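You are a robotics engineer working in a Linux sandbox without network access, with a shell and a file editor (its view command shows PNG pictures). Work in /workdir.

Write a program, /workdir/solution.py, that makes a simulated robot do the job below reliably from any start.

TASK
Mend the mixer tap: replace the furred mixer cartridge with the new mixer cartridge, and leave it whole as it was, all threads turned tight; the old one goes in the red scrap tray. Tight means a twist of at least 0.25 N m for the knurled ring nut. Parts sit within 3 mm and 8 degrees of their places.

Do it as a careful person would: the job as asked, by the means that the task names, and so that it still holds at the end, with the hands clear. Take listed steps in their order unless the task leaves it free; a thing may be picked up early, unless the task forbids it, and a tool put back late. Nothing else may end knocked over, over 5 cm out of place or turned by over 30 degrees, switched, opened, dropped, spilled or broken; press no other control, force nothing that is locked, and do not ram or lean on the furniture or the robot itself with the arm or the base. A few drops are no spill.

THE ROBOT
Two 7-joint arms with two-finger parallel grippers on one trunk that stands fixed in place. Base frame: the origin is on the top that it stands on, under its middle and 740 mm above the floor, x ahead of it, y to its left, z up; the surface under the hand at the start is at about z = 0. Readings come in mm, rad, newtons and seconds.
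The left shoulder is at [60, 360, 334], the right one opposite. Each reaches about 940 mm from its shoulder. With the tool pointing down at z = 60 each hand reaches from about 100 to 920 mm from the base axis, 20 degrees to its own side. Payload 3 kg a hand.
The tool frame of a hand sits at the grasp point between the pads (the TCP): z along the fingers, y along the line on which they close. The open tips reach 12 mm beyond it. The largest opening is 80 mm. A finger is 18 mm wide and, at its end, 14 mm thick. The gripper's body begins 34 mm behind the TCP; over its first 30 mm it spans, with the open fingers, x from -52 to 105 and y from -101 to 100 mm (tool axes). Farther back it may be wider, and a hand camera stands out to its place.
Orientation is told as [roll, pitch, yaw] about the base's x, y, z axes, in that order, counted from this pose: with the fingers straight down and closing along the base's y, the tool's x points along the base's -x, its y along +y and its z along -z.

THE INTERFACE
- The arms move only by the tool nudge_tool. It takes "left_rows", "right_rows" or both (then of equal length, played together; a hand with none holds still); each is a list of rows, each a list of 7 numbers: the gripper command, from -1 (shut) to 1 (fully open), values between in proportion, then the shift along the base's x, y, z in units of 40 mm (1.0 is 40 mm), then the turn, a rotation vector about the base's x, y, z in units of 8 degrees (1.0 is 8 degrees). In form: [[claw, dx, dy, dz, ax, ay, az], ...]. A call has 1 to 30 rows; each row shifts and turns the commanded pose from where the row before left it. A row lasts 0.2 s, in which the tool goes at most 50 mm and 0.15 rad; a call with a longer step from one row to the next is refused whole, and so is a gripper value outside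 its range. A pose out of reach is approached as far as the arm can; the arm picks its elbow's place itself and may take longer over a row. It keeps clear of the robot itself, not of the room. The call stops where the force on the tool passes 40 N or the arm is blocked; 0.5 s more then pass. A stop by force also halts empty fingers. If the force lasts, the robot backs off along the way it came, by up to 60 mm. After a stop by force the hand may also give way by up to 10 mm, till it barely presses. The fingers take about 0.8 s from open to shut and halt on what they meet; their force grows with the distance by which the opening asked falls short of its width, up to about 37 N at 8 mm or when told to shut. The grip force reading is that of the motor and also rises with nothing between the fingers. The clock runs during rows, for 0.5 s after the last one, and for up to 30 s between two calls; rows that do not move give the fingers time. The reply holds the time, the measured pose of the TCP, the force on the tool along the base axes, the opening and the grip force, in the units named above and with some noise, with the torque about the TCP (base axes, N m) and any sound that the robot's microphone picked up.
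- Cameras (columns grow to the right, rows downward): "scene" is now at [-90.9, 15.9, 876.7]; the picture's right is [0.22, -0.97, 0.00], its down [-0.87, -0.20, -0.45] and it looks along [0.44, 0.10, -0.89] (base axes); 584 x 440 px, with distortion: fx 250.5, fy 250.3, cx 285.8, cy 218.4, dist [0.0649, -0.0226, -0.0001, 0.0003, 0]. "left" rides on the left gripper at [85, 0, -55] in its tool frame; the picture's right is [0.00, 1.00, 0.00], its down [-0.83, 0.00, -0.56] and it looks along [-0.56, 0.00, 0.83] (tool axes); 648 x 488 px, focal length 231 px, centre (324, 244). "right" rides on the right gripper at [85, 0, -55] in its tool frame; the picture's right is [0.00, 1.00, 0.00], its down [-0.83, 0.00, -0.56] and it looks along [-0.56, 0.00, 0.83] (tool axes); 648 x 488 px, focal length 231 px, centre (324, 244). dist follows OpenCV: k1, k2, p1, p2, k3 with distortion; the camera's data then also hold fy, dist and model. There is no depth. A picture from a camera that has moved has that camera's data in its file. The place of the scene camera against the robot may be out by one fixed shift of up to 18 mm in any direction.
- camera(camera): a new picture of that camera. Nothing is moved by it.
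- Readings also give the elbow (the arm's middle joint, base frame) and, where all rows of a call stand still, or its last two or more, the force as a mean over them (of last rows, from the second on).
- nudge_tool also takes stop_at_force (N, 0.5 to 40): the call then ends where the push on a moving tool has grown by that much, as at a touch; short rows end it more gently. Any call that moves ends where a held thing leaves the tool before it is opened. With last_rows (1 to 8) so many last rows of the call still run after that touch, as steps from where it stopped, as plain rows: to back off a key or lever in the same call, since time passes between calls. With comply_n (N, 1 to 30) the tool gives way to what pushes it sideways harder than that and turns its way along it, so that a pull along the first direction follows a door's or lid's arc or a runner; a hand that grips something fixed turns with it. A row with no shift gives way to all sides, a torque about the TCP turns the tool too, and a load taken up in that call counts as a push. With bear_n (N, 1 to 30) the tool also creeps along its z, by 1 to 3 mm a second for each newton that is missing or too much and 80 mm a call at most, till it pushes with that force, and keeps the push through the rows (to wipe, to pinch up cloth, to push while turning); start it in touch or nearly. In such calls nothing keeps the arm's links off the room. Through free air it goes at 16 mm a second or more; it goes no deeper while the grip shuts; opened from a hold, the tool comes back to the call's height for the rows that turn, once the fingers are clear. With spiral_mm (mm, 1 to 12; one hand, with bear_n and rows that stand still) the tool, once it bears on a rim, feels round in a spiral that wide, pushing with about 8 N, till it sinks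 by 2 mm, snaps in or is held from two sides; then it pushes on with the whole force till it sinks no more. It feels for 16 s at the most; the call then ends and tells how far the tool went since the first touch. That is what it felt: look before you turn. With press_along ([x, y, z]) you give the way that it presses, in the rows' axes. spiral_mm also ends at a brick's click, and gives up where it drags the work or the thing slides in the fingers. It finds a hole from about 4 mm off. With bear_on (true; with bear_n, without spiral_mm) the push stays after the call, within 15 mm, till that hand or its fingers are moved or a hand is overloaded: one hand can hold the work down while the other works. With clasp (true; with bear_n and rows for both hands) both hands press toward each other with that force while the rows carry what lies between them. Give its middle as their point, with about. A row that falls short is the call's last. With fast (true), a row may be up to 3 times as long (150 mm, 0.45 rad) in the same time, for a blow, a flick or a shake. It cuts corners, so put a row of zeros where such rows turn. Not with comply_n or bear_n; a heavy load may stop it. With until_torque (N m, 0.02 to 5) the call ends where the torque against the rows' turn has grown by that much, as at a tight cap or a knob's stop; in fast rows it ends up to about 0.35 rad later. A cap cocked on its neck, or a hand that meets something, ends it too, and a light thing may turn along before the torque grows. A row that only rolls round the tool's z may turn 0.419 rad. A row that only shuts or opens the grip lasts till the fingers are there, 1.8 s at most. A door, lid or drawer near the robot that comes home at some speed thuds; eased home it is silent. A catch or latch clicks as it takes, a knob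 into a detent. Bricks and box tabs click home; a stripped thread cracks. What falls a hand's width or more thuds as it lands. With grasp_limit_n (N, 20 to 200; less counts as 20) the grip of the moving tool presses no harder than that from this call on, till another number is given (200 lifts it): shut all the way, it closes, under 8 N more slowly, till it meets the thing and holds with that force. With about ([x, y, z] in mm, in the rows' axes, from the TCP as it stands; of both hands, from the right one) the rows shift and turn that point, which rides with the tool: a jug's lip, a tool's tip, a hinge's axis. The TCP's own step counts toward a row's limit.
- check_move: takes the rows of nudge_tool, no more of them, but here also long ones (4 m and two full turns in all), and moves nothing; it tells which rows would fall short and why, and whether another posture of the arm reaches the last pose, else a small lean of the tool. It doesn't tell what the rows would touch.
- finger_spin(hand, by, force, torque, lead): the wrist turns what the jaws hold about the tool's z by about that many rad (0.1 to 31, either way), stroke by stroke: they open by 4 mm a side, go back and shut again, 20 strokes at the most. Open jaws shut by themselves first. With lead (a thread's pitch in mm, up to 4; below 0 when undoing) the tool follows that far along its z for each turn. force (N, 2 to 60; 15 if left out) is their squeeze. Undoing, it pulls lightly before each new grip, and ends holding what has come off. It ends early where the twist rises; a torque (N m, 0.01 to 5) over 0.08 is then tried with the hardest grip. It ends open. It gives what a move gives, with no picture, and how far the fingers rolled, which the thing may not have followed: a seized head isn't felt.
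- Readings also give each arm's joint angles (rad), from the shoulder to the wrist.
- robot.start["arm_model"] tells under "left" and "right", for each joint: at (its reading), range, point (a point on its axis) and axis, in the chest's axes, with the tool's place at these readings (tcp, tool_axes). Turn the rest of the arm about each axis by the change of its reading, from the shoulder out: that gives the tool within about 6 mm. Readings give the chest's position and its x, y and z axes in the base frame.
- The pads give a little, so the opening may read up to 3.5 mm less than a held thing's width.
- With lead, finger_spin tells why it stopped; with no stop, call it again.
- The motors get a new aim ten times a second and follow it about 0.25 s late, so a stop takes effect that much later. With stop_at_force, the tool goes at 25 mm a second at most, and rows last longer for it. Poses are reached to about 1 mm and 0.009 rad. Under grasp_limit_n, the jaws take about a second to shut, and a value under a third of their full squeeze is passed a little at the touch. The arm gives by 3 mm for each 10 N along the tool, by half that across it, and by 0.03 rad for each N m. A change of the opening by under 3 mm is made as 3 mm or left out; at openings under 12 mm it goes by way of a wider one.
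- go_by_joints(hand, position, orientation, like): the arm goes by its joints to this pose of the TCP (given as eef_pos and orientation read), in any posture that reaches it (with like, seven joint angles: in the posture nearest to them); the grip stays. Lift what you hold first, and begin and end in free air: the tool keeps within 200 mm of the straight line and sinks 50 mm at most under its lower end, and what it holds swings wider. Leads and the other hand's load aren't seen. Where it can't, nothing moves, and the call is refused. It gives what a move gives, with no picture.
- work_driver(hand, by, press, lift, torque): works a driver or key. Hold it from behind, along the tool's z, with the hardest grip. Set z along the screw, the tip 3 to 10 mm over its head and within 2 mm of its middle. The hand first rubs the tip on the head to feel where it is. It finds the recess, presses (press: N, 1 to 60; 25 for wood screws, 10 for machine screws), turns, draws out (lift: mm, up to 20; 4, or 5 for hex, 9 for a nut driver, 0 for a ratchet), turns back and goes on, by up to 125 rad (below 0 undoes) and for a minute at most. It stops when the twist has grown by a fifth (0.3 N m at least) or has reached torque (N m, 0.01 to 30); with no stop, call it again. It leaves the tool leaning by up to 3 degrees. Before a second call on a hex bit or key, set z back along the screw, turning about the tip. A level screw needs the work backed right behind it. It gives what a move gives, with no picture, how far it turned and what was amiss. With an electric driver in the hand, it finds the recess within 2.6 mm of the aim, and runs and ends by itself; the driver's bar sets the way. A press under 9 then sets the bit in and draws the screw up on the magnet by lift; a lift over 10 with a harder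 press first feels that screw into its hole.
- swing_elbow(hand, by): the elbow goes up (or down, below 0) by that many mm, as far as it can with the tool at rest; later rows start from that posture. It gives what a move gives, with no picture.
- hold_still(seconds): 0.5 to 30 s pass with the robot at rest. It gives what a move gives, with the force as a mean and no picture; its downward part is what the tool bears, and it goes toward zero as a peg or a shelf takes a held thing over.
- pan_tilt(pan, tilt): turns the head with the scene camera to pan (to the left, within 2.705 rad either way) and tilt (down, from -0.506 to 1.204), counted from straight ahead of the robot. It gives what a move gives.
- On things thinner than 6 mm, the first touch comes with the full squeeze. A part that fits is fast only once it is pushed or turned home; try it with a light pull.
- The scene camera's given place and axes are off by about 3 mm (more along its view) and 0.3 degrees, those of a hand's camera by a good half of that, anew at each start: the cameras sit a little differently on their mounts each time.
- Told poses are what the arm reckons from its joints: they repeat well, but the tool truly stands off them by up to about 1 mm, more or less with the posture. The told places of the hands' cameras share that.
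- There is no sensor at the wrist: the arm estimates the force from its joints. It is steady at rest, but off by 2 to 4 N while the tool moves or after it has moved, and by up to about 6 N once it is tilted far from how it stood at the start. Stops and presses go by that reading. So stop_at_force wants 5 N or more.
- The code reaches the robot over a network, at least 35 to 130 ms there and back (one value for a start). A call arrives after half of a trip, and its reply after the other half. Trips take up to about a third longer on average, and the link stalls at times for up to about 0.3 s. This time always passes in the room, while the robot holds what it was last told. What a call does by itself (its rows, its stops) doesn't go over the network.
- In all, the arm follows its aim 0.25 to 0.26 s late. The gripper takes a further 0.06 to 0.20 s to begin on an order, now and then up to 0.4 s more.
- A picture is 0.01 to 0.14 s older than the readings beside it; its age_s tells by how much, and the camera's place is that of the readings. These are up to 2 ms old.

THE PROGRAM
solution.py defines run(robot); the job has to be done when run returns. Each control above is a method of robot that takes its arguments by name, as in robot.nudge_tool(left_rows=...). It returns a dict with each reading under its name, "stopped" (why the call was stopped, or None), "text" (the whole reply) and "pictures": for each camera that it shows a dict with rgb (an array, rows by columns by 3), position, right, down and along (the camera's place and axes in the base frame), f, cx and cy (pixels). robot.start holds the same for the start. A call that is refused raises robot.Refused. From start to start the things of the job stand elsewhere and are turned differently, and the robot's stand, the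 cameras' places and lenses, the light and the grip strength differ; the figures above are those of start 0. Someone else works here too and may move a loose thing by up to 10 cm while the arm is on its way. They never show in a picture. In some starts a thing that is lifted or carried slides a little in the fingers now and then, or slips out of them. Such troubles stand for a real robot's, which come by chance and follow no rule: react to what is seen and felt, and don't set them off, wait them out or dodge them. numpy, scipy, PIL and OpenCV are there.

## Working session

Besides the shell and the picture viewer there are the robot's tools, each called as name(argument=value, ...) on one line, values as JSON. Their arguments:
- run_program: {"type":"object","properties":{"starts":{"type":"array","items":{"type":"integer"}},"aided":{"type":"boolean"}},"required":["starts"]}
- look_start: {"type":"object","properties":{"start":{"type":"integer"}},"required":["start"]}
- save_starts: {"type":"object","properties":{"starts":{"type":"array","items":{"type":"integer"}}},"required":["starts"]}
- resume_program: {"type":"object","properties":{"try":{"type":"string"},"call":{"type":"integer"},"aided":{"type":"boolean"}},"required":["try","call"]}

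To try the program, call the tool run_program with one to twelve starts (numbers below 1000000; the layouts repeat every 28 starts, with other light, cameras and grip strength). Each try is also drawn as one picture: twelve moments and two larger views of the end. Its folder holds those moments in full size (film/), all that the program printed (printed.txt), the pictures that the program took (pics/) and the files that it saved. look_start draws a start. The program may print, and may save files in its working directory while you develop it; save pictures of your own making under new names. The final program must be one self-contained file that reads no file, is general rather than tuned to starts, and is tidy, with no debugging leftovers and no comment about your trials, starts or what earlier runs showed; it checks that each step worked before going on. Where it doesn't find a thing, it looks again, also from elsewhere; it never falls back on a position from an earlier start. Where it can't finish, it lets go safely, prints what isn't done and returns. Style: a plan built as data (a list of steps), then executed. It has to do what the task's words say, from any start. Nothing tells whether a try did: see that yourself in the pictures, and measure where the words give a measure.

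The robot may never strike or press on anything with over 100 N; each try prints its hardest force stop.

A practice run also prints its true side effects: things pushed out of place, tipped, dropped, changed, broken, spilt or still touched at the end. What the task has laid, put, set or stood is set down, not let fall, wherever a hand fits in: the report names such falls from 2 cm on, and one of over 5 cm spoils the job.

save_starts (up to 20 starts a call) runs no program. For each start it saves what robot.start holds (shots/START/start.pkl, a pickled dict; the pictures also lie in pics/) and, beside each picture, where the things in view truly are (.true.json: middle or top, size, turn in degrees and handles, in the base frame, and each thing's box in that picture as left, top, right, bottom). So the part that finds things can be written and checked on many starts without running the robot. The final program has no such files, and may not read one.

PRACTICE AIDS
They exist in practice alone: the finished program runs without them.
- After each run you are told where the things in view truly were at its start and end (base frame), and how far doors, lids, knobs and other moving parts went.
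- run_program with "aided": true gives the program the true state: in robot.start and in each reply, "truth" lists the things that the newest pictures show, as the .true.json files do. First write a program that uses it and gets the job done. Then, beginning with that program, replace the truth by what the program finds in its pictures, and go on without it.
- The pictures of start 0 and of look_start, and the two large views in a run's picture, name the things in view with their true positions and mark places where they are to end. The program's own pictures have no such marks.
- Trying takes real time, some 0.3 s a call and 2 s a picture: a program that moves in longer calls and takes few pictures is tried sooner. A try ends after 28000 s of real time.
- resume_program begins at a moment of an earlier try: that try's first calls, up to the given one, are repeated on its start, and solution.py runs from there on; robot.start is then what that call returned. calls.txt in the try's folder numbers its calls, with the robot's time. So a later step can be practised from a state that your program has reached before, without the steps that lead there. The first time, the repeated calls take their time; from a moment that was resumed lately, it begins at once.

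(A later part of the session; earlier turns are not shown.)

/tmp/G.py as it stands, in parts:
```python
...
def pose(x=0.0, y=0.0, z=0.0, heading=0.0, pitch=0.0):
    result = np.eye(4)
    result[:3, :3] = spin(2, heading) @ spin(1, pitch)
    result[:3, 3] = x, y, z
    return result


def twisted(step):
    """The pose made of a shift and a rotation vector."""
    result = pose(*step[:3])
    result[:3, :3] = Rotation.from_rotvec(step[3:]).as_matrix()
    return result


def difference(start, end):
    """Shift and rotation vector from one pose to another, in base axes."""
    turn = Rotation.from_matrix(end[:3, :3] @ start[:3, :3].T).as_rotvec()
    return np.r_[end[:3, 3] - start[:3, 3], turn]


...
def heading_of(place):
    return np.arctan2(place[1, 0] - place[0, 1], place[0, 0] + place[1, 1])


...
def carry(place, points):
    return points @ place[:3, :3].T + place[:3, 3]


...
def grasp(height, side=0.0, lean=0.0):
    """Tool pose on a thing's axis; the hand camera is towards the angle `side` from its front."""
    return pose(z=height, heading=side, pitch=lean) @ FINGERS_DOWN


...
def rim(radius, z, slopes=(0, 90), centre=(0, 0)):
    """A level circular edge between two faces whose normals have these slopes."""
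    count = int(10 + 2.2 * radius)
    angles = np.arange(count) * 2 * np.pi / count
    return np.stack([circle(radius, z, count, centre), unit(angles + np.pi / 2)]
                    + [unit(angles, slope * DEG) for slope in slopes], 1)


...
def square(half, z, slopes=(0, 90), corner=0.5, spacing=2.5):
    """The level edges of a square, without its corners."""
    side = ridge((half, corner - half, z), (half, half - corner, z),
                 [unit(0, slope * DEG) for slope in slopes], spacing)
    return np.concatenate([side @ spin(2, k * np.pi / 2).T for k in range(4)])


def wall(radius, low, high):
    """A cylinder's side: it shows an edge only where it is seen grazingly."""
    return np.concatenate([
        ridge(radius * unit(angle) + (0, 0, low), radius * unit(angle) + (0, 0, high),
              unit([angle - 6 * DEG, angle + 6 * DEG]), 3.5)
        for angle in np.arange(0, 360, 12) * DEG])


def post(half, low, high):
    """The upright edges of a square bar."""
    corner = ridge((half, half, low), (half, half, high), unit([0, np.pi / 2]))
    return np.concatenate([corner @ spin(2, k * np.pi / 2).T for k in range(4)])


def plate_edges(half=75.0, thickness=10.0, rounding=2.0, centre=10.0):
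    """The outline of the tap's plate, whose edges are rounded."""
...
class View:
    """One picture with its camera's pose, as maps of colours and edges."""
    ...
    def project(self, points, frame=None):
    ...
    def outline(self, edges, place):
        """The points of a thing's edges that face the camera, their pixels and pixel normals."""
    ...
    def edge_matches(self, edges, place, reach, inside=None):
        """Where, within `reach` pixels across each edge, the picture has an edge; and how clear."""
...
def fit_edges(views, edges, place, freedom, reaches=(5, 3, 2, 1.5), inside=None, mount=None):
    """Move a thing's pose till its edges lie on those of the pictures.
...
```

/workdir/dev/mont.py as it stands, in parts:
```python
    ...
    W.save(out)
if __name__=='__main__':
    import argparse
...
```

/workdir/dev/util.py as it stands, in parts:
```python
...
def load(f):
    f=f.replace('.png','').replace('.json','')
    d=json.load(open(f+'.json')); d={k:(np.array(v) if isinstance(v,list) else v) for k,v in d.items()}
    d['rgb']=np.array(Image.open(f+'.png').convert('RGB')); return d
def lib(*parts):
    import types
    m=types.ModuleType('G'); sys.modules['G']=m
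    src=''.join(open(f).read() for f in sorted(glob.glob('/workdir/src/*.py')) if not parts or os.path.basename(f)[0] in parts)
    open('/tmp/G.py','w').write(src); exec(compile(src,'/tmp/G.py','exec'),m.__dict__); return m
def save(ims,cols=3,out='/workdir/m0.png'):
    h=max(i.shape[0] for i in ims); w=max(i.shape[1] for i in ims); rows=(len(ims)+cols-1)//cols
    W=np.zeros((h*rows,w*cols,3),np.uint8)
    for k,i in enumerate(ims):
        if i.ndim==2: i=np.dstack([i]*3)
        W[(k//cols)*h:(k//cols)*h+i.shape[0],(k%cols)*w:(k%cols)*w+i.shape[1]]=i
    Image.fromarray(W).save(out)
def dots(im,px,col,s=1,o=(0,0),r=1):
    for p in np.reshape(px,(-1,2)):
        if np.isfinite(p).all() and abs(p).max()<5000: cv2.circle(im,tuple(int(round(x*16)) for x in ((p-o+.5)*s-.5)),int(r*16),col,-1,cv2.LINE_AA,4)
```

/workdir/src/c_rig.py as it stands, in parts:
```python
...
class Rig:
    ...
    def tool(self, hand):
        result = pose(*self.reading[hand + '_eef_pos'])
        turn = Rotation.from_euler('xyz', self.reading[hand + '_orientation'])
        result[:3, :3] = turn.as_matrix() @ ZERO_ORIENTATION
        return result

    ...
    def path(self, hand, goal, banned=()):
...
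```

View /workdir/m0.png

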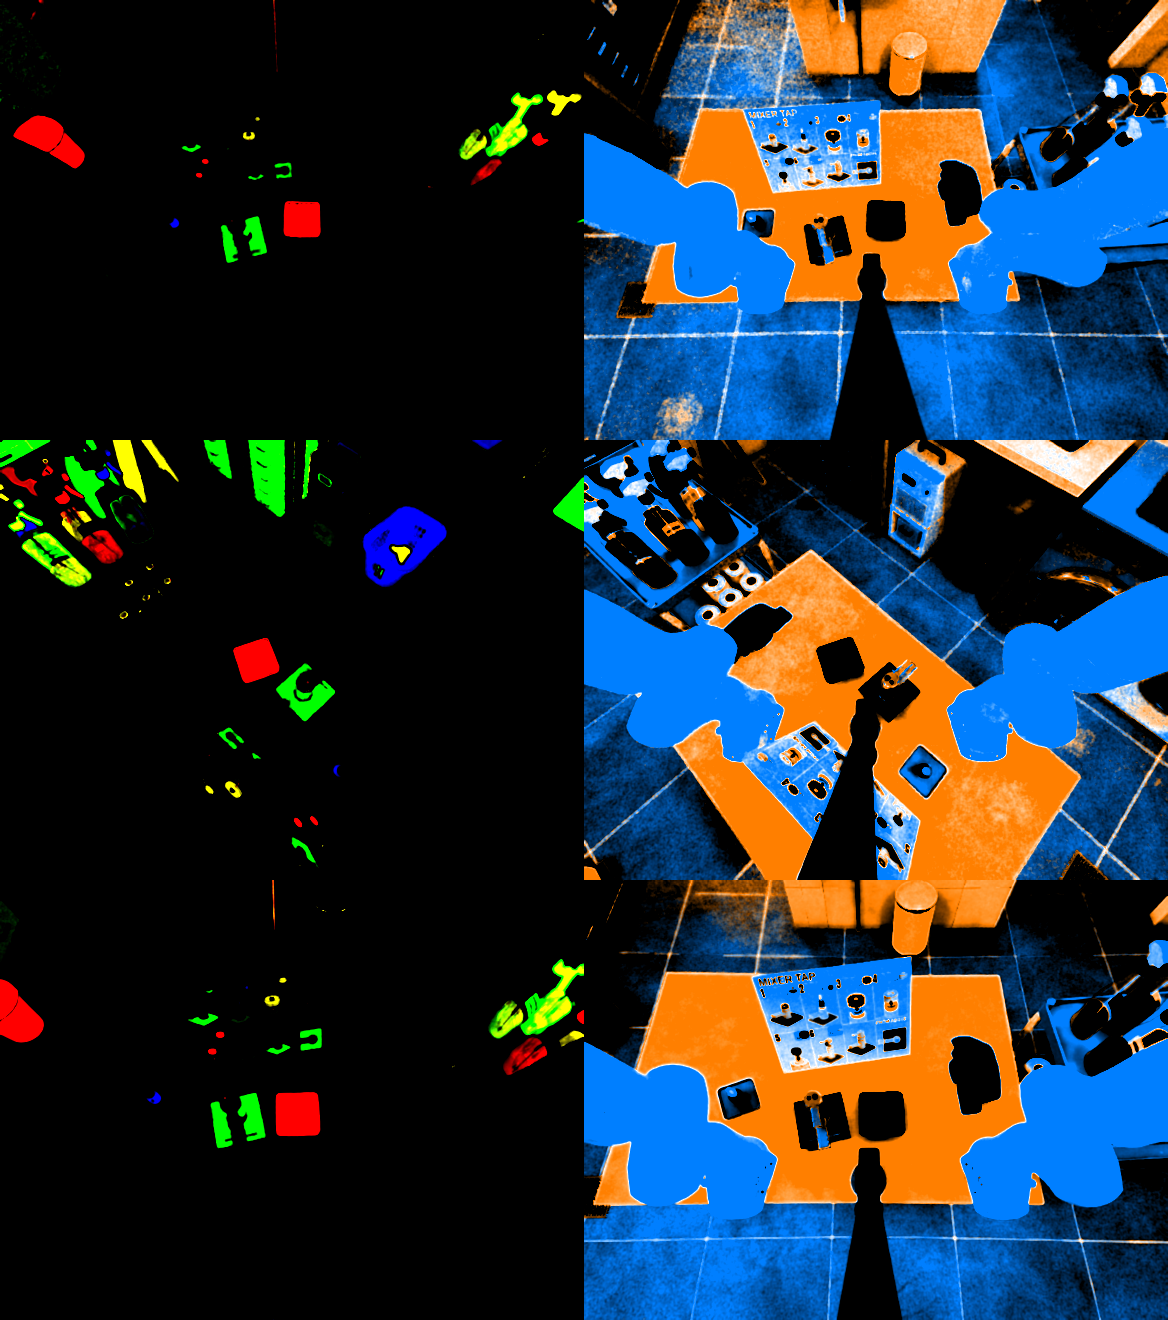

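```bash
cd /workdir; cat > dev/t6.py <<'EOF'
import sys,time; sys.path.insert(0,'dev')
from util import *
G=lib('a','b')
np.set_printoptions(precision=2,suppress=True,linewidth=200)
fs=[f'runs/006_start9/pics/{n:03d}_right' for n in (53,64,66)]+[f'runs/007_start9/pics/{n:03d}_right' for n in (67,71,74,77,80,83,86)]+[f'runs/009_start9/pics/{n:03d}_right' for n in (97,109,120,130,132,134)]
P0=G.pose(228,63.5,0,np.radians(-199))
for th,ro,half in [(10,2,75),(8,2,75),(12,2,75),(14,2,75),(12,3,75),(12,1,75)]:
    E=G.plate_edges(half,th,ro)
    V=[G.View(load(f),np.eye(4)) for f in fs]
    t=time.time()
    P,M,q=G.fit_edges(V,E,P0,(5,5,0,0,0,.1),(7,4,2,1.5),'green',mount=(2,2,2,.004,.004,.004))
    d=G.difference(np.eye(4),M)
    m=np.concatenate([(lambda a:(((v.project(G.carry(P,a[0]))-a[1])*a[2]).sum(1))[a[3]>.9])(v.edge_matches(E,P,1.5,'green')) for v in V])
    print(th,ro,half,P[:2,3],round(np.degrees(G.heading_of(P)),2),d[:3],np.degrees(d[3:]),round(q,3),len(m),np.median(np.abs(m)).round(3),round(time.time()-t,1))
E=G.plate_edges(75,12,2)
V=[G.View(load(f),np.eye(4)) for f in fs]
P,M,q=G.fit_edges(V,E,P0,(5,5,0,0,0,.1),(7,4,2,1.5),'green',mount=(2,2,2,.004,.004,.004))
for f,v in zip(fs,V):
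    Q,_,q=G.fit_edges([v],E,P,(5,5,0,0,0,.1),(3,1.5),'green'); Q6,_,q6=G.fit_edges([v],E,P,(5,5,5,.05,.05,.1),(3,1.5),'green'); d=G.difference(P,Q6)
    print(f[-9:],Q[:2,3],round(np.degrees(G.heading_of(Q)),2),round(q,2),d[:3],np.degrees(d[3:]))
ims=[]
for v,f in list(zip(V,fs))[::3]:
    im=cv2.resize(load(f)['rgb'][40:320,170:480],None,fx=2,fy=2,interpolation=cv2.INTER_CUBIC); a=v.edge_matches(E,P,2,'green')
    dots(im,v.project(G.carry(P,a[0])),(255,0,255),2,(170,40)); dots(im,a[1][a[3]>.5],(0,255,0),2,(170,40)); ims.append(im)
save(ims)
EOF
python3 dev/t6.py
```

```text
10 2 75 [227.83  62.96] 160.62 [ 0.01 -1.91  3.27] [-0.01 -0.12  0.19] 0.682 1578 0.18 1.4
8 2 75 [227.85  62.97] 160.66 [ 0.01 -2.85  4.98] [ 0.03 -0.11  0.16] 0.679 1569 0.173 1.6
12 2 75 [227.81  62.95] 160.61 [-0.   -0.91  1.58] [-0.03 -0.12  0.2 ] 0.686 1578 0.194 1.7
14 2 75 [227.78  62.94] 160.58 [-0.01  0.11 -0.11] [-0.05 -0.13  0.23] 0.677 1579 0.225 1.6
12 3 75 [227.84  62.95] 160.61 [-0.02 -1.32  2.23] [-0.04 -0.12  0.2 ] 0.684 1573 0.176 1.6
12 1 75 [227.77  62.95] 160.58 [ 0.06 -0.5   0.93] [-0.01 -0.15  0.23] 0.686 1578 0.213 1.3
053_right [227.51  63.53] 160.9 0.71 [-0.15  0.61 -0.18] [-0.46  0.04  0.26]
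064_right [227.6   63.57] 160.93 0.73 [-0.17  0.69  0.21] [-0.33 -0.02  0.3 ]
066_right [227.48  63.2 ] 160.85 0.7 [-0.34  0.25  0.12] [ 0.01 -0.01  0.25]
067_right [227.47  63.23] 160.88 0.72 [-0.33  0.27 -0.16] [ 0.02 -0.    0.26]
071_right [227.79  63.1 ] 160.59 0.79 [-0.03  0.08  0.1 ] [ 0.16 -0.06 -0.03]
074_right [228.04  62.97] 160.57 0.74 [ 0.24  0.03 -0.01] [-0.05 -0.11 -0.03]
077_right [227.59  62.79] 160.65 0.61 [ 0.33 -0.38 -0.6 ] [ 0.4   1.22 -0.  ]
080_right [227.85  62.85] 160.62 0.64 [-0.15 -0.01  0.21] [-0.1  -0.6   0.04]
083_right [227.82  62.85] 160.63 0.68 [-0.03 -0.1  -0.15] [-0.02 -0.22  0.05]
086_right [227.8   62.94] 160.65 0.64 [ 0.01 -0.02 -0.34] [-0.35 -0.03  0.03]
097_right [227.78  62.88] 160.63 0.76 [ 0.02 -0.11 -0.22] [ 0.1  -0.07  0.05]
109_right [227.76  62.69] 160.56 0.71 [-0.04 -0.22  0.08] [-0.11  0.02 -0.06]
120_right [227.75  62.71] 160.53 0.78 [-0.01 -0.16 -0.07] [-0.49 -0.02 -0.1 ]
130_right [227.76  63.  ] 160.62 0.71 [-0.03  0.05  0.55] [-0.01 -0.1  -0.03]
132_right [227.83  62.91] 160.58 0.66 [ 0.05 -0.06 -0.  ] [ 0.03  0.17 -0.02]
134_right [227.99  62.85] 160.41 0.6 [0.26 0.   0.26] [-0.35  0.25 -0.19]
```

```bash
cd /workdir; cat > dev/t7.py <<'EOF'
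import sys,time; sys.path.insert(0,'dev')
from util import *
from scipy.optimize import least_squares
G=lib('a','b')
np.set_printoptions(precision=2,suppress=True,linewidth=200)
M=G.twisted(np.r_[0,-1.3,2.2,np.radians([-.04,-.12,.2])])
TOOLCAM=np.eye(4); TOOLCAM[:3,3]=(85,0,-55); c,s=.8290,.5592; TOOLCAM[:3,:3]=np.array([(0,1,0),(-c,0,-s),(-s,0,c)]).T
def view(f):
    p=load(f'runs/{f[:3]}_start9/pics/{f[4:]}_right'); v=G.View(p,M); v.rgb=p['rgb']; v.tool=v.told@np.linalg.inv(TOOLCAM); return v
def calib(groups,shots,fixed,reach=(6,4,3,2,1.5,1.5),dofs=(3,3,3,0,0,.1)):
    V=[view(f) for f,_ in shots]; P=[]
    for v,(f,g) in zip(V,shots):
        P.append(v.tool@np.linalg.inv(G.grasp(g)) if np.isscalar(g) else G.pose(*g[:3],np.radians(g[3]-90)))
    off=np.zeros((len(groups),2))
    def shifted(E,o):
        E=E.copy(); n=E[:,2].copy()*(1,1,0); n/=np.linalg.norm(n,axis=1,keepdims=True)+1e-9; E[:,0]+=o[0]*n+(0,0,o[1]); return E
    for it,r in enumerate(reach):
        E=[shifted(e,o) for e,o in zip(groups.values(),off)]
        res=[G.fit_edges([v],np.concatenate(E),p,dofs,(r,r)) for v,p in zip(V,P)]; P=[x[0] for x in res]
        m=[]
        for i,(v,p) in enumerate(zip(V,P)):
            for g,e in enumerate(E):
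                ed=v.outline(e,p)[0]
                if len(ed): m.append((i,g,ed,v.edge_matches(e,p,min(r,3))))
        w=np.array([[1e3 if k+'r' in fixed else .3,1e3 if k+'z' in fixed else .3] for k in groups])
        def f(x):
            o=x[:2*len(groups)].reshape(-1,2); d=x[2*len(groups):].reshape(-1,3)
            miss=np.concatenate([((V[i].project(G.carry(P[i],shifted(ed,o[g])[:,0])+d[i])-a[1])*a[2]).sum(1)*a[3] for i,g,ed,a in m])/(min(r,3)/4)
            return np.r_[np.sign(miss)*np.sqrt(np.log1p(miss**2)),(o*w).ravel(),d.ravel()*.3]
        x=least_squares(f,np.zeros(2*len(groups)+3*len(V)),max_nfev=20).x; off+=x[:2*len(groups)].reshape(-1,2)
    for g,k in enumerate(groups):
        a=[(np.abs(((V[i].project(G.carry(P[i],ed[:,0]))-a[1])*a[2]).sum(1))<.8)*a[3] for i,gg,ed,a in m if gg==g]
        print('  ',k,off[g],np.round([x.mean() for x in a],1))
    ims=[]
    for (f_,g),v,p,r in zip(shots,V,P,res):
        h=np.linalg.inv(v.tool)@p
        print('  ',f_,p[:3,3],round(np.degrees(G.heading_of(p))+90,1),'tool',h[:3,3],round(r[2],2))
        c=v.project(G.carry(p,np.array([10.*('lever' in sys.argv),0,20]))).astype(int); o=c-80; o=np.clip(o,0,(648-160,488-160))
        im=cv2.resize(v.rgb[o[1]:o[1]+160,o[0]:o[0]+160],None,fx=3,fy=3,interpolation=cv2.INTER_CUBIC)
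        dots(im,v.outline(np.concatenate(E),p)[1],(255,0,255),3,o,1.1); ims.append(im[::-1,::-1])
    return ims
if __name__=='__main__':
    ims=[]
    print('shroud'); ims+=calib({'top':G.rim(27.3,31),'hole':G.rim(13.5,31,(180,90)),'groove':G.rim(27.5,26.5,(-40,40)),'foot':G.rim(27.5,0,(0,-90)),'wall':G.wall(27.5,2,29)},
       [('006/053',26.3),('006/059',26.3),('006/029',(228,63.5,93,-109)),('006/021',(228,63.5,93,-109)),('006/042',(228,63.5,93,-109))],('wallr','wallz','topz'))[:4]
    print('nut'); ims+=calib({'top':G.rim(24,17.5),'hole':G.rim(13,17.5,(180,90)),'holelow':G.rim(13,13.5,(180,-90)),'foot':G.rim(24.3,0,(0,-90)),'wall':G.wall(24.3,2,15)},
       [('009/097',22),('009/103',22),('006/053',(227.6,63.5,99,-109)),('007/071',(227.8,63,99.7,-109)),('006/064',(227.6,63.5,99,-109))],('wallr','wallz','topz'))[:4]
    print('ring'); ims+=calib({'top':G.rim(12,10),'hole':G.square(5.3,10,(180,90),spacing=1.5),'foot':G.rim(12,0,(0,-90)),'wall':G.wall(12,1,9)},
       [('006/029',10),('006/036',(432,-280,0,-109)),('006/021',(228,63.5,127,-109)),('017/338',10)],('wallr','wallz','topz'))
    print('cart'); ims+=calib({'foot':G.rim(17.5,0,(0,-90)),'groove':G.rim(17.5,3,(-40,40)),'sh':G.rim(17.3,37.5),'wall':G.wall(17.5,3,35),'collar':G.rim(12,52),'cfoot':G.rim(12,37.5,(0,-90)),'cwall':G.wall(12,40,51),'top':G.square(5,79,spacing=1.5),'post':G.post(5,54,78),'sfoot':G.square(5,52,(0,-90),spacing=1.5)},
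       [('012/143',67),('012/146',67),('009/097',(259.3,292.5,4,-79)),('009/126',67),('009/120',67),('009/134',(259.3,292.5,4,-79)),('014/181',(227.8,63,75,-109))],('wallr','wallz','topz','cwallz','postz'))[:4]
    save(ims,4)
EOF
python3 dev/t7.py
```

```text
shroud
   top [ 0.16 -0.  ] [0.9 0.8 0.8 0.6 0.8]
   hole [-0.12  0.39] [1.  1.  0.9 0.8 0.7]
   groove [0.6  2.13] [0.7 0.5 0.4 0.5 0.5]
   foot [0.03 1.07] [1.  0.9 0.4 0.7 0.7]
   wall [-0.  0.] [1.  0.8 0.6 0.8 1. ]
   006/053 [225.52  65.87 182.5 ] 252.5 tool [ 1.57  0.14 27.12] 0.9
   006/059 [ 429.4  -188.64   -1.75] 250.6 tool [ 1.66  0.15 27.12] 0.85
   006/029 [227.4   63.68  91.67] 260.2 tool [  0.74  -0.4  117.65] 0.61
   006/021 [226.8   64.09  91.62] 246.6 tool [ 0.52 -0.12 43.79] 0.67
   006/042 [226.49  63.86  91.28] 256.4 tool [ 1.82 -1.48 27.04] 0.72
nut
   top [-0.27 -0.  ] [0.8 0.9 0.8 0.6 0.9]
   hole [0.15 0.07] [0.9 1.  0.6 0.6 0.6]
   holelow [0.03 0.57] [0.9 0.9 0.4 0.3 0.3]
   foot [-0.21  0.57] [1.  1.  1.  0.8 1. ]
   wall [ 0. -0.] [1.  0.9 0.8 0.9 0.8]
   009/097 [227.09  62.7  177.86] 249.4 tool [ 1.02  0.24 22.04] 0.86
   009/103 [ 518.76 -138.86   -1.39] 248.6 tool [ 2.11  0.98 22.33] 0.91
   006/053 [226.43  64.15  99.  ] 253.0 tool [  0.06  -1.44 110.62] 0.72
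   007/071 [229.12  62.08  98.61] 246.4 tool [ 1.42  0.26 22.11] 0.57
   006/064 [226.41  64.11  98.53] 241.9 tool [ 1.22 -0.46 50.26] 0.76
ring
   top [ 0.27 -0.  ] [0.9 0.9 0.7 0.4]
   hole [0.01 0.16] [1.  1.  0.7 0.5]
   foot [0.21 0.04] [0.9 1.  0.7 0.7]
   wall [-0.  0.] [0.3 1.  1.  0.8]
   006/029 [229.68  63.24 197.07] 250.0 tool [-2.07  0.14 12.26] 0.91
   006/036 [ 433.97 -279.94   -3.62] 250.3 tool [-2.52  0.26 30.77] 0.98
   006/021 [228.66  63.27 124.26] 249.9 tool [-1.67 -0.25 11.16] 0.69
   017/338 [223.96  63.08 129.  ] -46.2 tool [ 4.59 -0.3   9.69] 0.49
cart
   foot [-0.21  0.72] [1.  1.  1.  1.  0.8 1.  0.4]
   groove [-0.04 -1.93] [0.5 0.6 0.8 0.6 0.5 0.8 0.3]
   sh [-0.37  0.59] [0.6 0.6 0.6 0.7 0.8 0.3 0.3]
   wall [0. 0.] [1.  1.  0.8 1.  1.  0.8 0.2]
   collar [0.1  0.14] [0.7 0.4 0.7 0.7 0.5 0.8 0.4]
   cfoot [0.18 0.64] [1.  1.  1.  0.8 0.9 1.  0. ]
   cwall [0.22 0.  ] [1.  0.8 1.  0.8 0.8 0.9 1. ]
   top [-0.15 -0.  ] [1.  1.  1.  1.  0.9 0.8]
   post [ 0.01 -0.  ] [0.9 0.8 0.6 1.  0.9 1.  1. ]
   sfoot [-0.62 -0.11] [1.  1.  0.9 0.8 0.9 0.8 1. ]
   012/143 [260.55 291.16   1.44] -79.1 tool [ 0.05 -0.25 69.22] 0.8
   012/146 [260.01 291.87 130.9 ] -79.1 tool [ 0.2   0.19 68.57] 0.73
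   009/097 [262.16 292.22   0.45] -78.5 tool [ 45.22 228.13 199.49] 0.77
   009/126 [ 268.28 -125.51    1.83] 249.3 tool [ 0.69 -0.17 67.16] 0.77
   009/120 [228.09  63.01 131.49] 249.4 tool [ 0.04  0.07 67.85] 0.74
   009/134 [262.08 292.62   0.59] -79.9 tool [-22.54 227.68 133.5 ] 0.72
   014/181 [226.22  62.62  72.64] 250.4 tool [-1.53  0.51 51.73] 0.47
```

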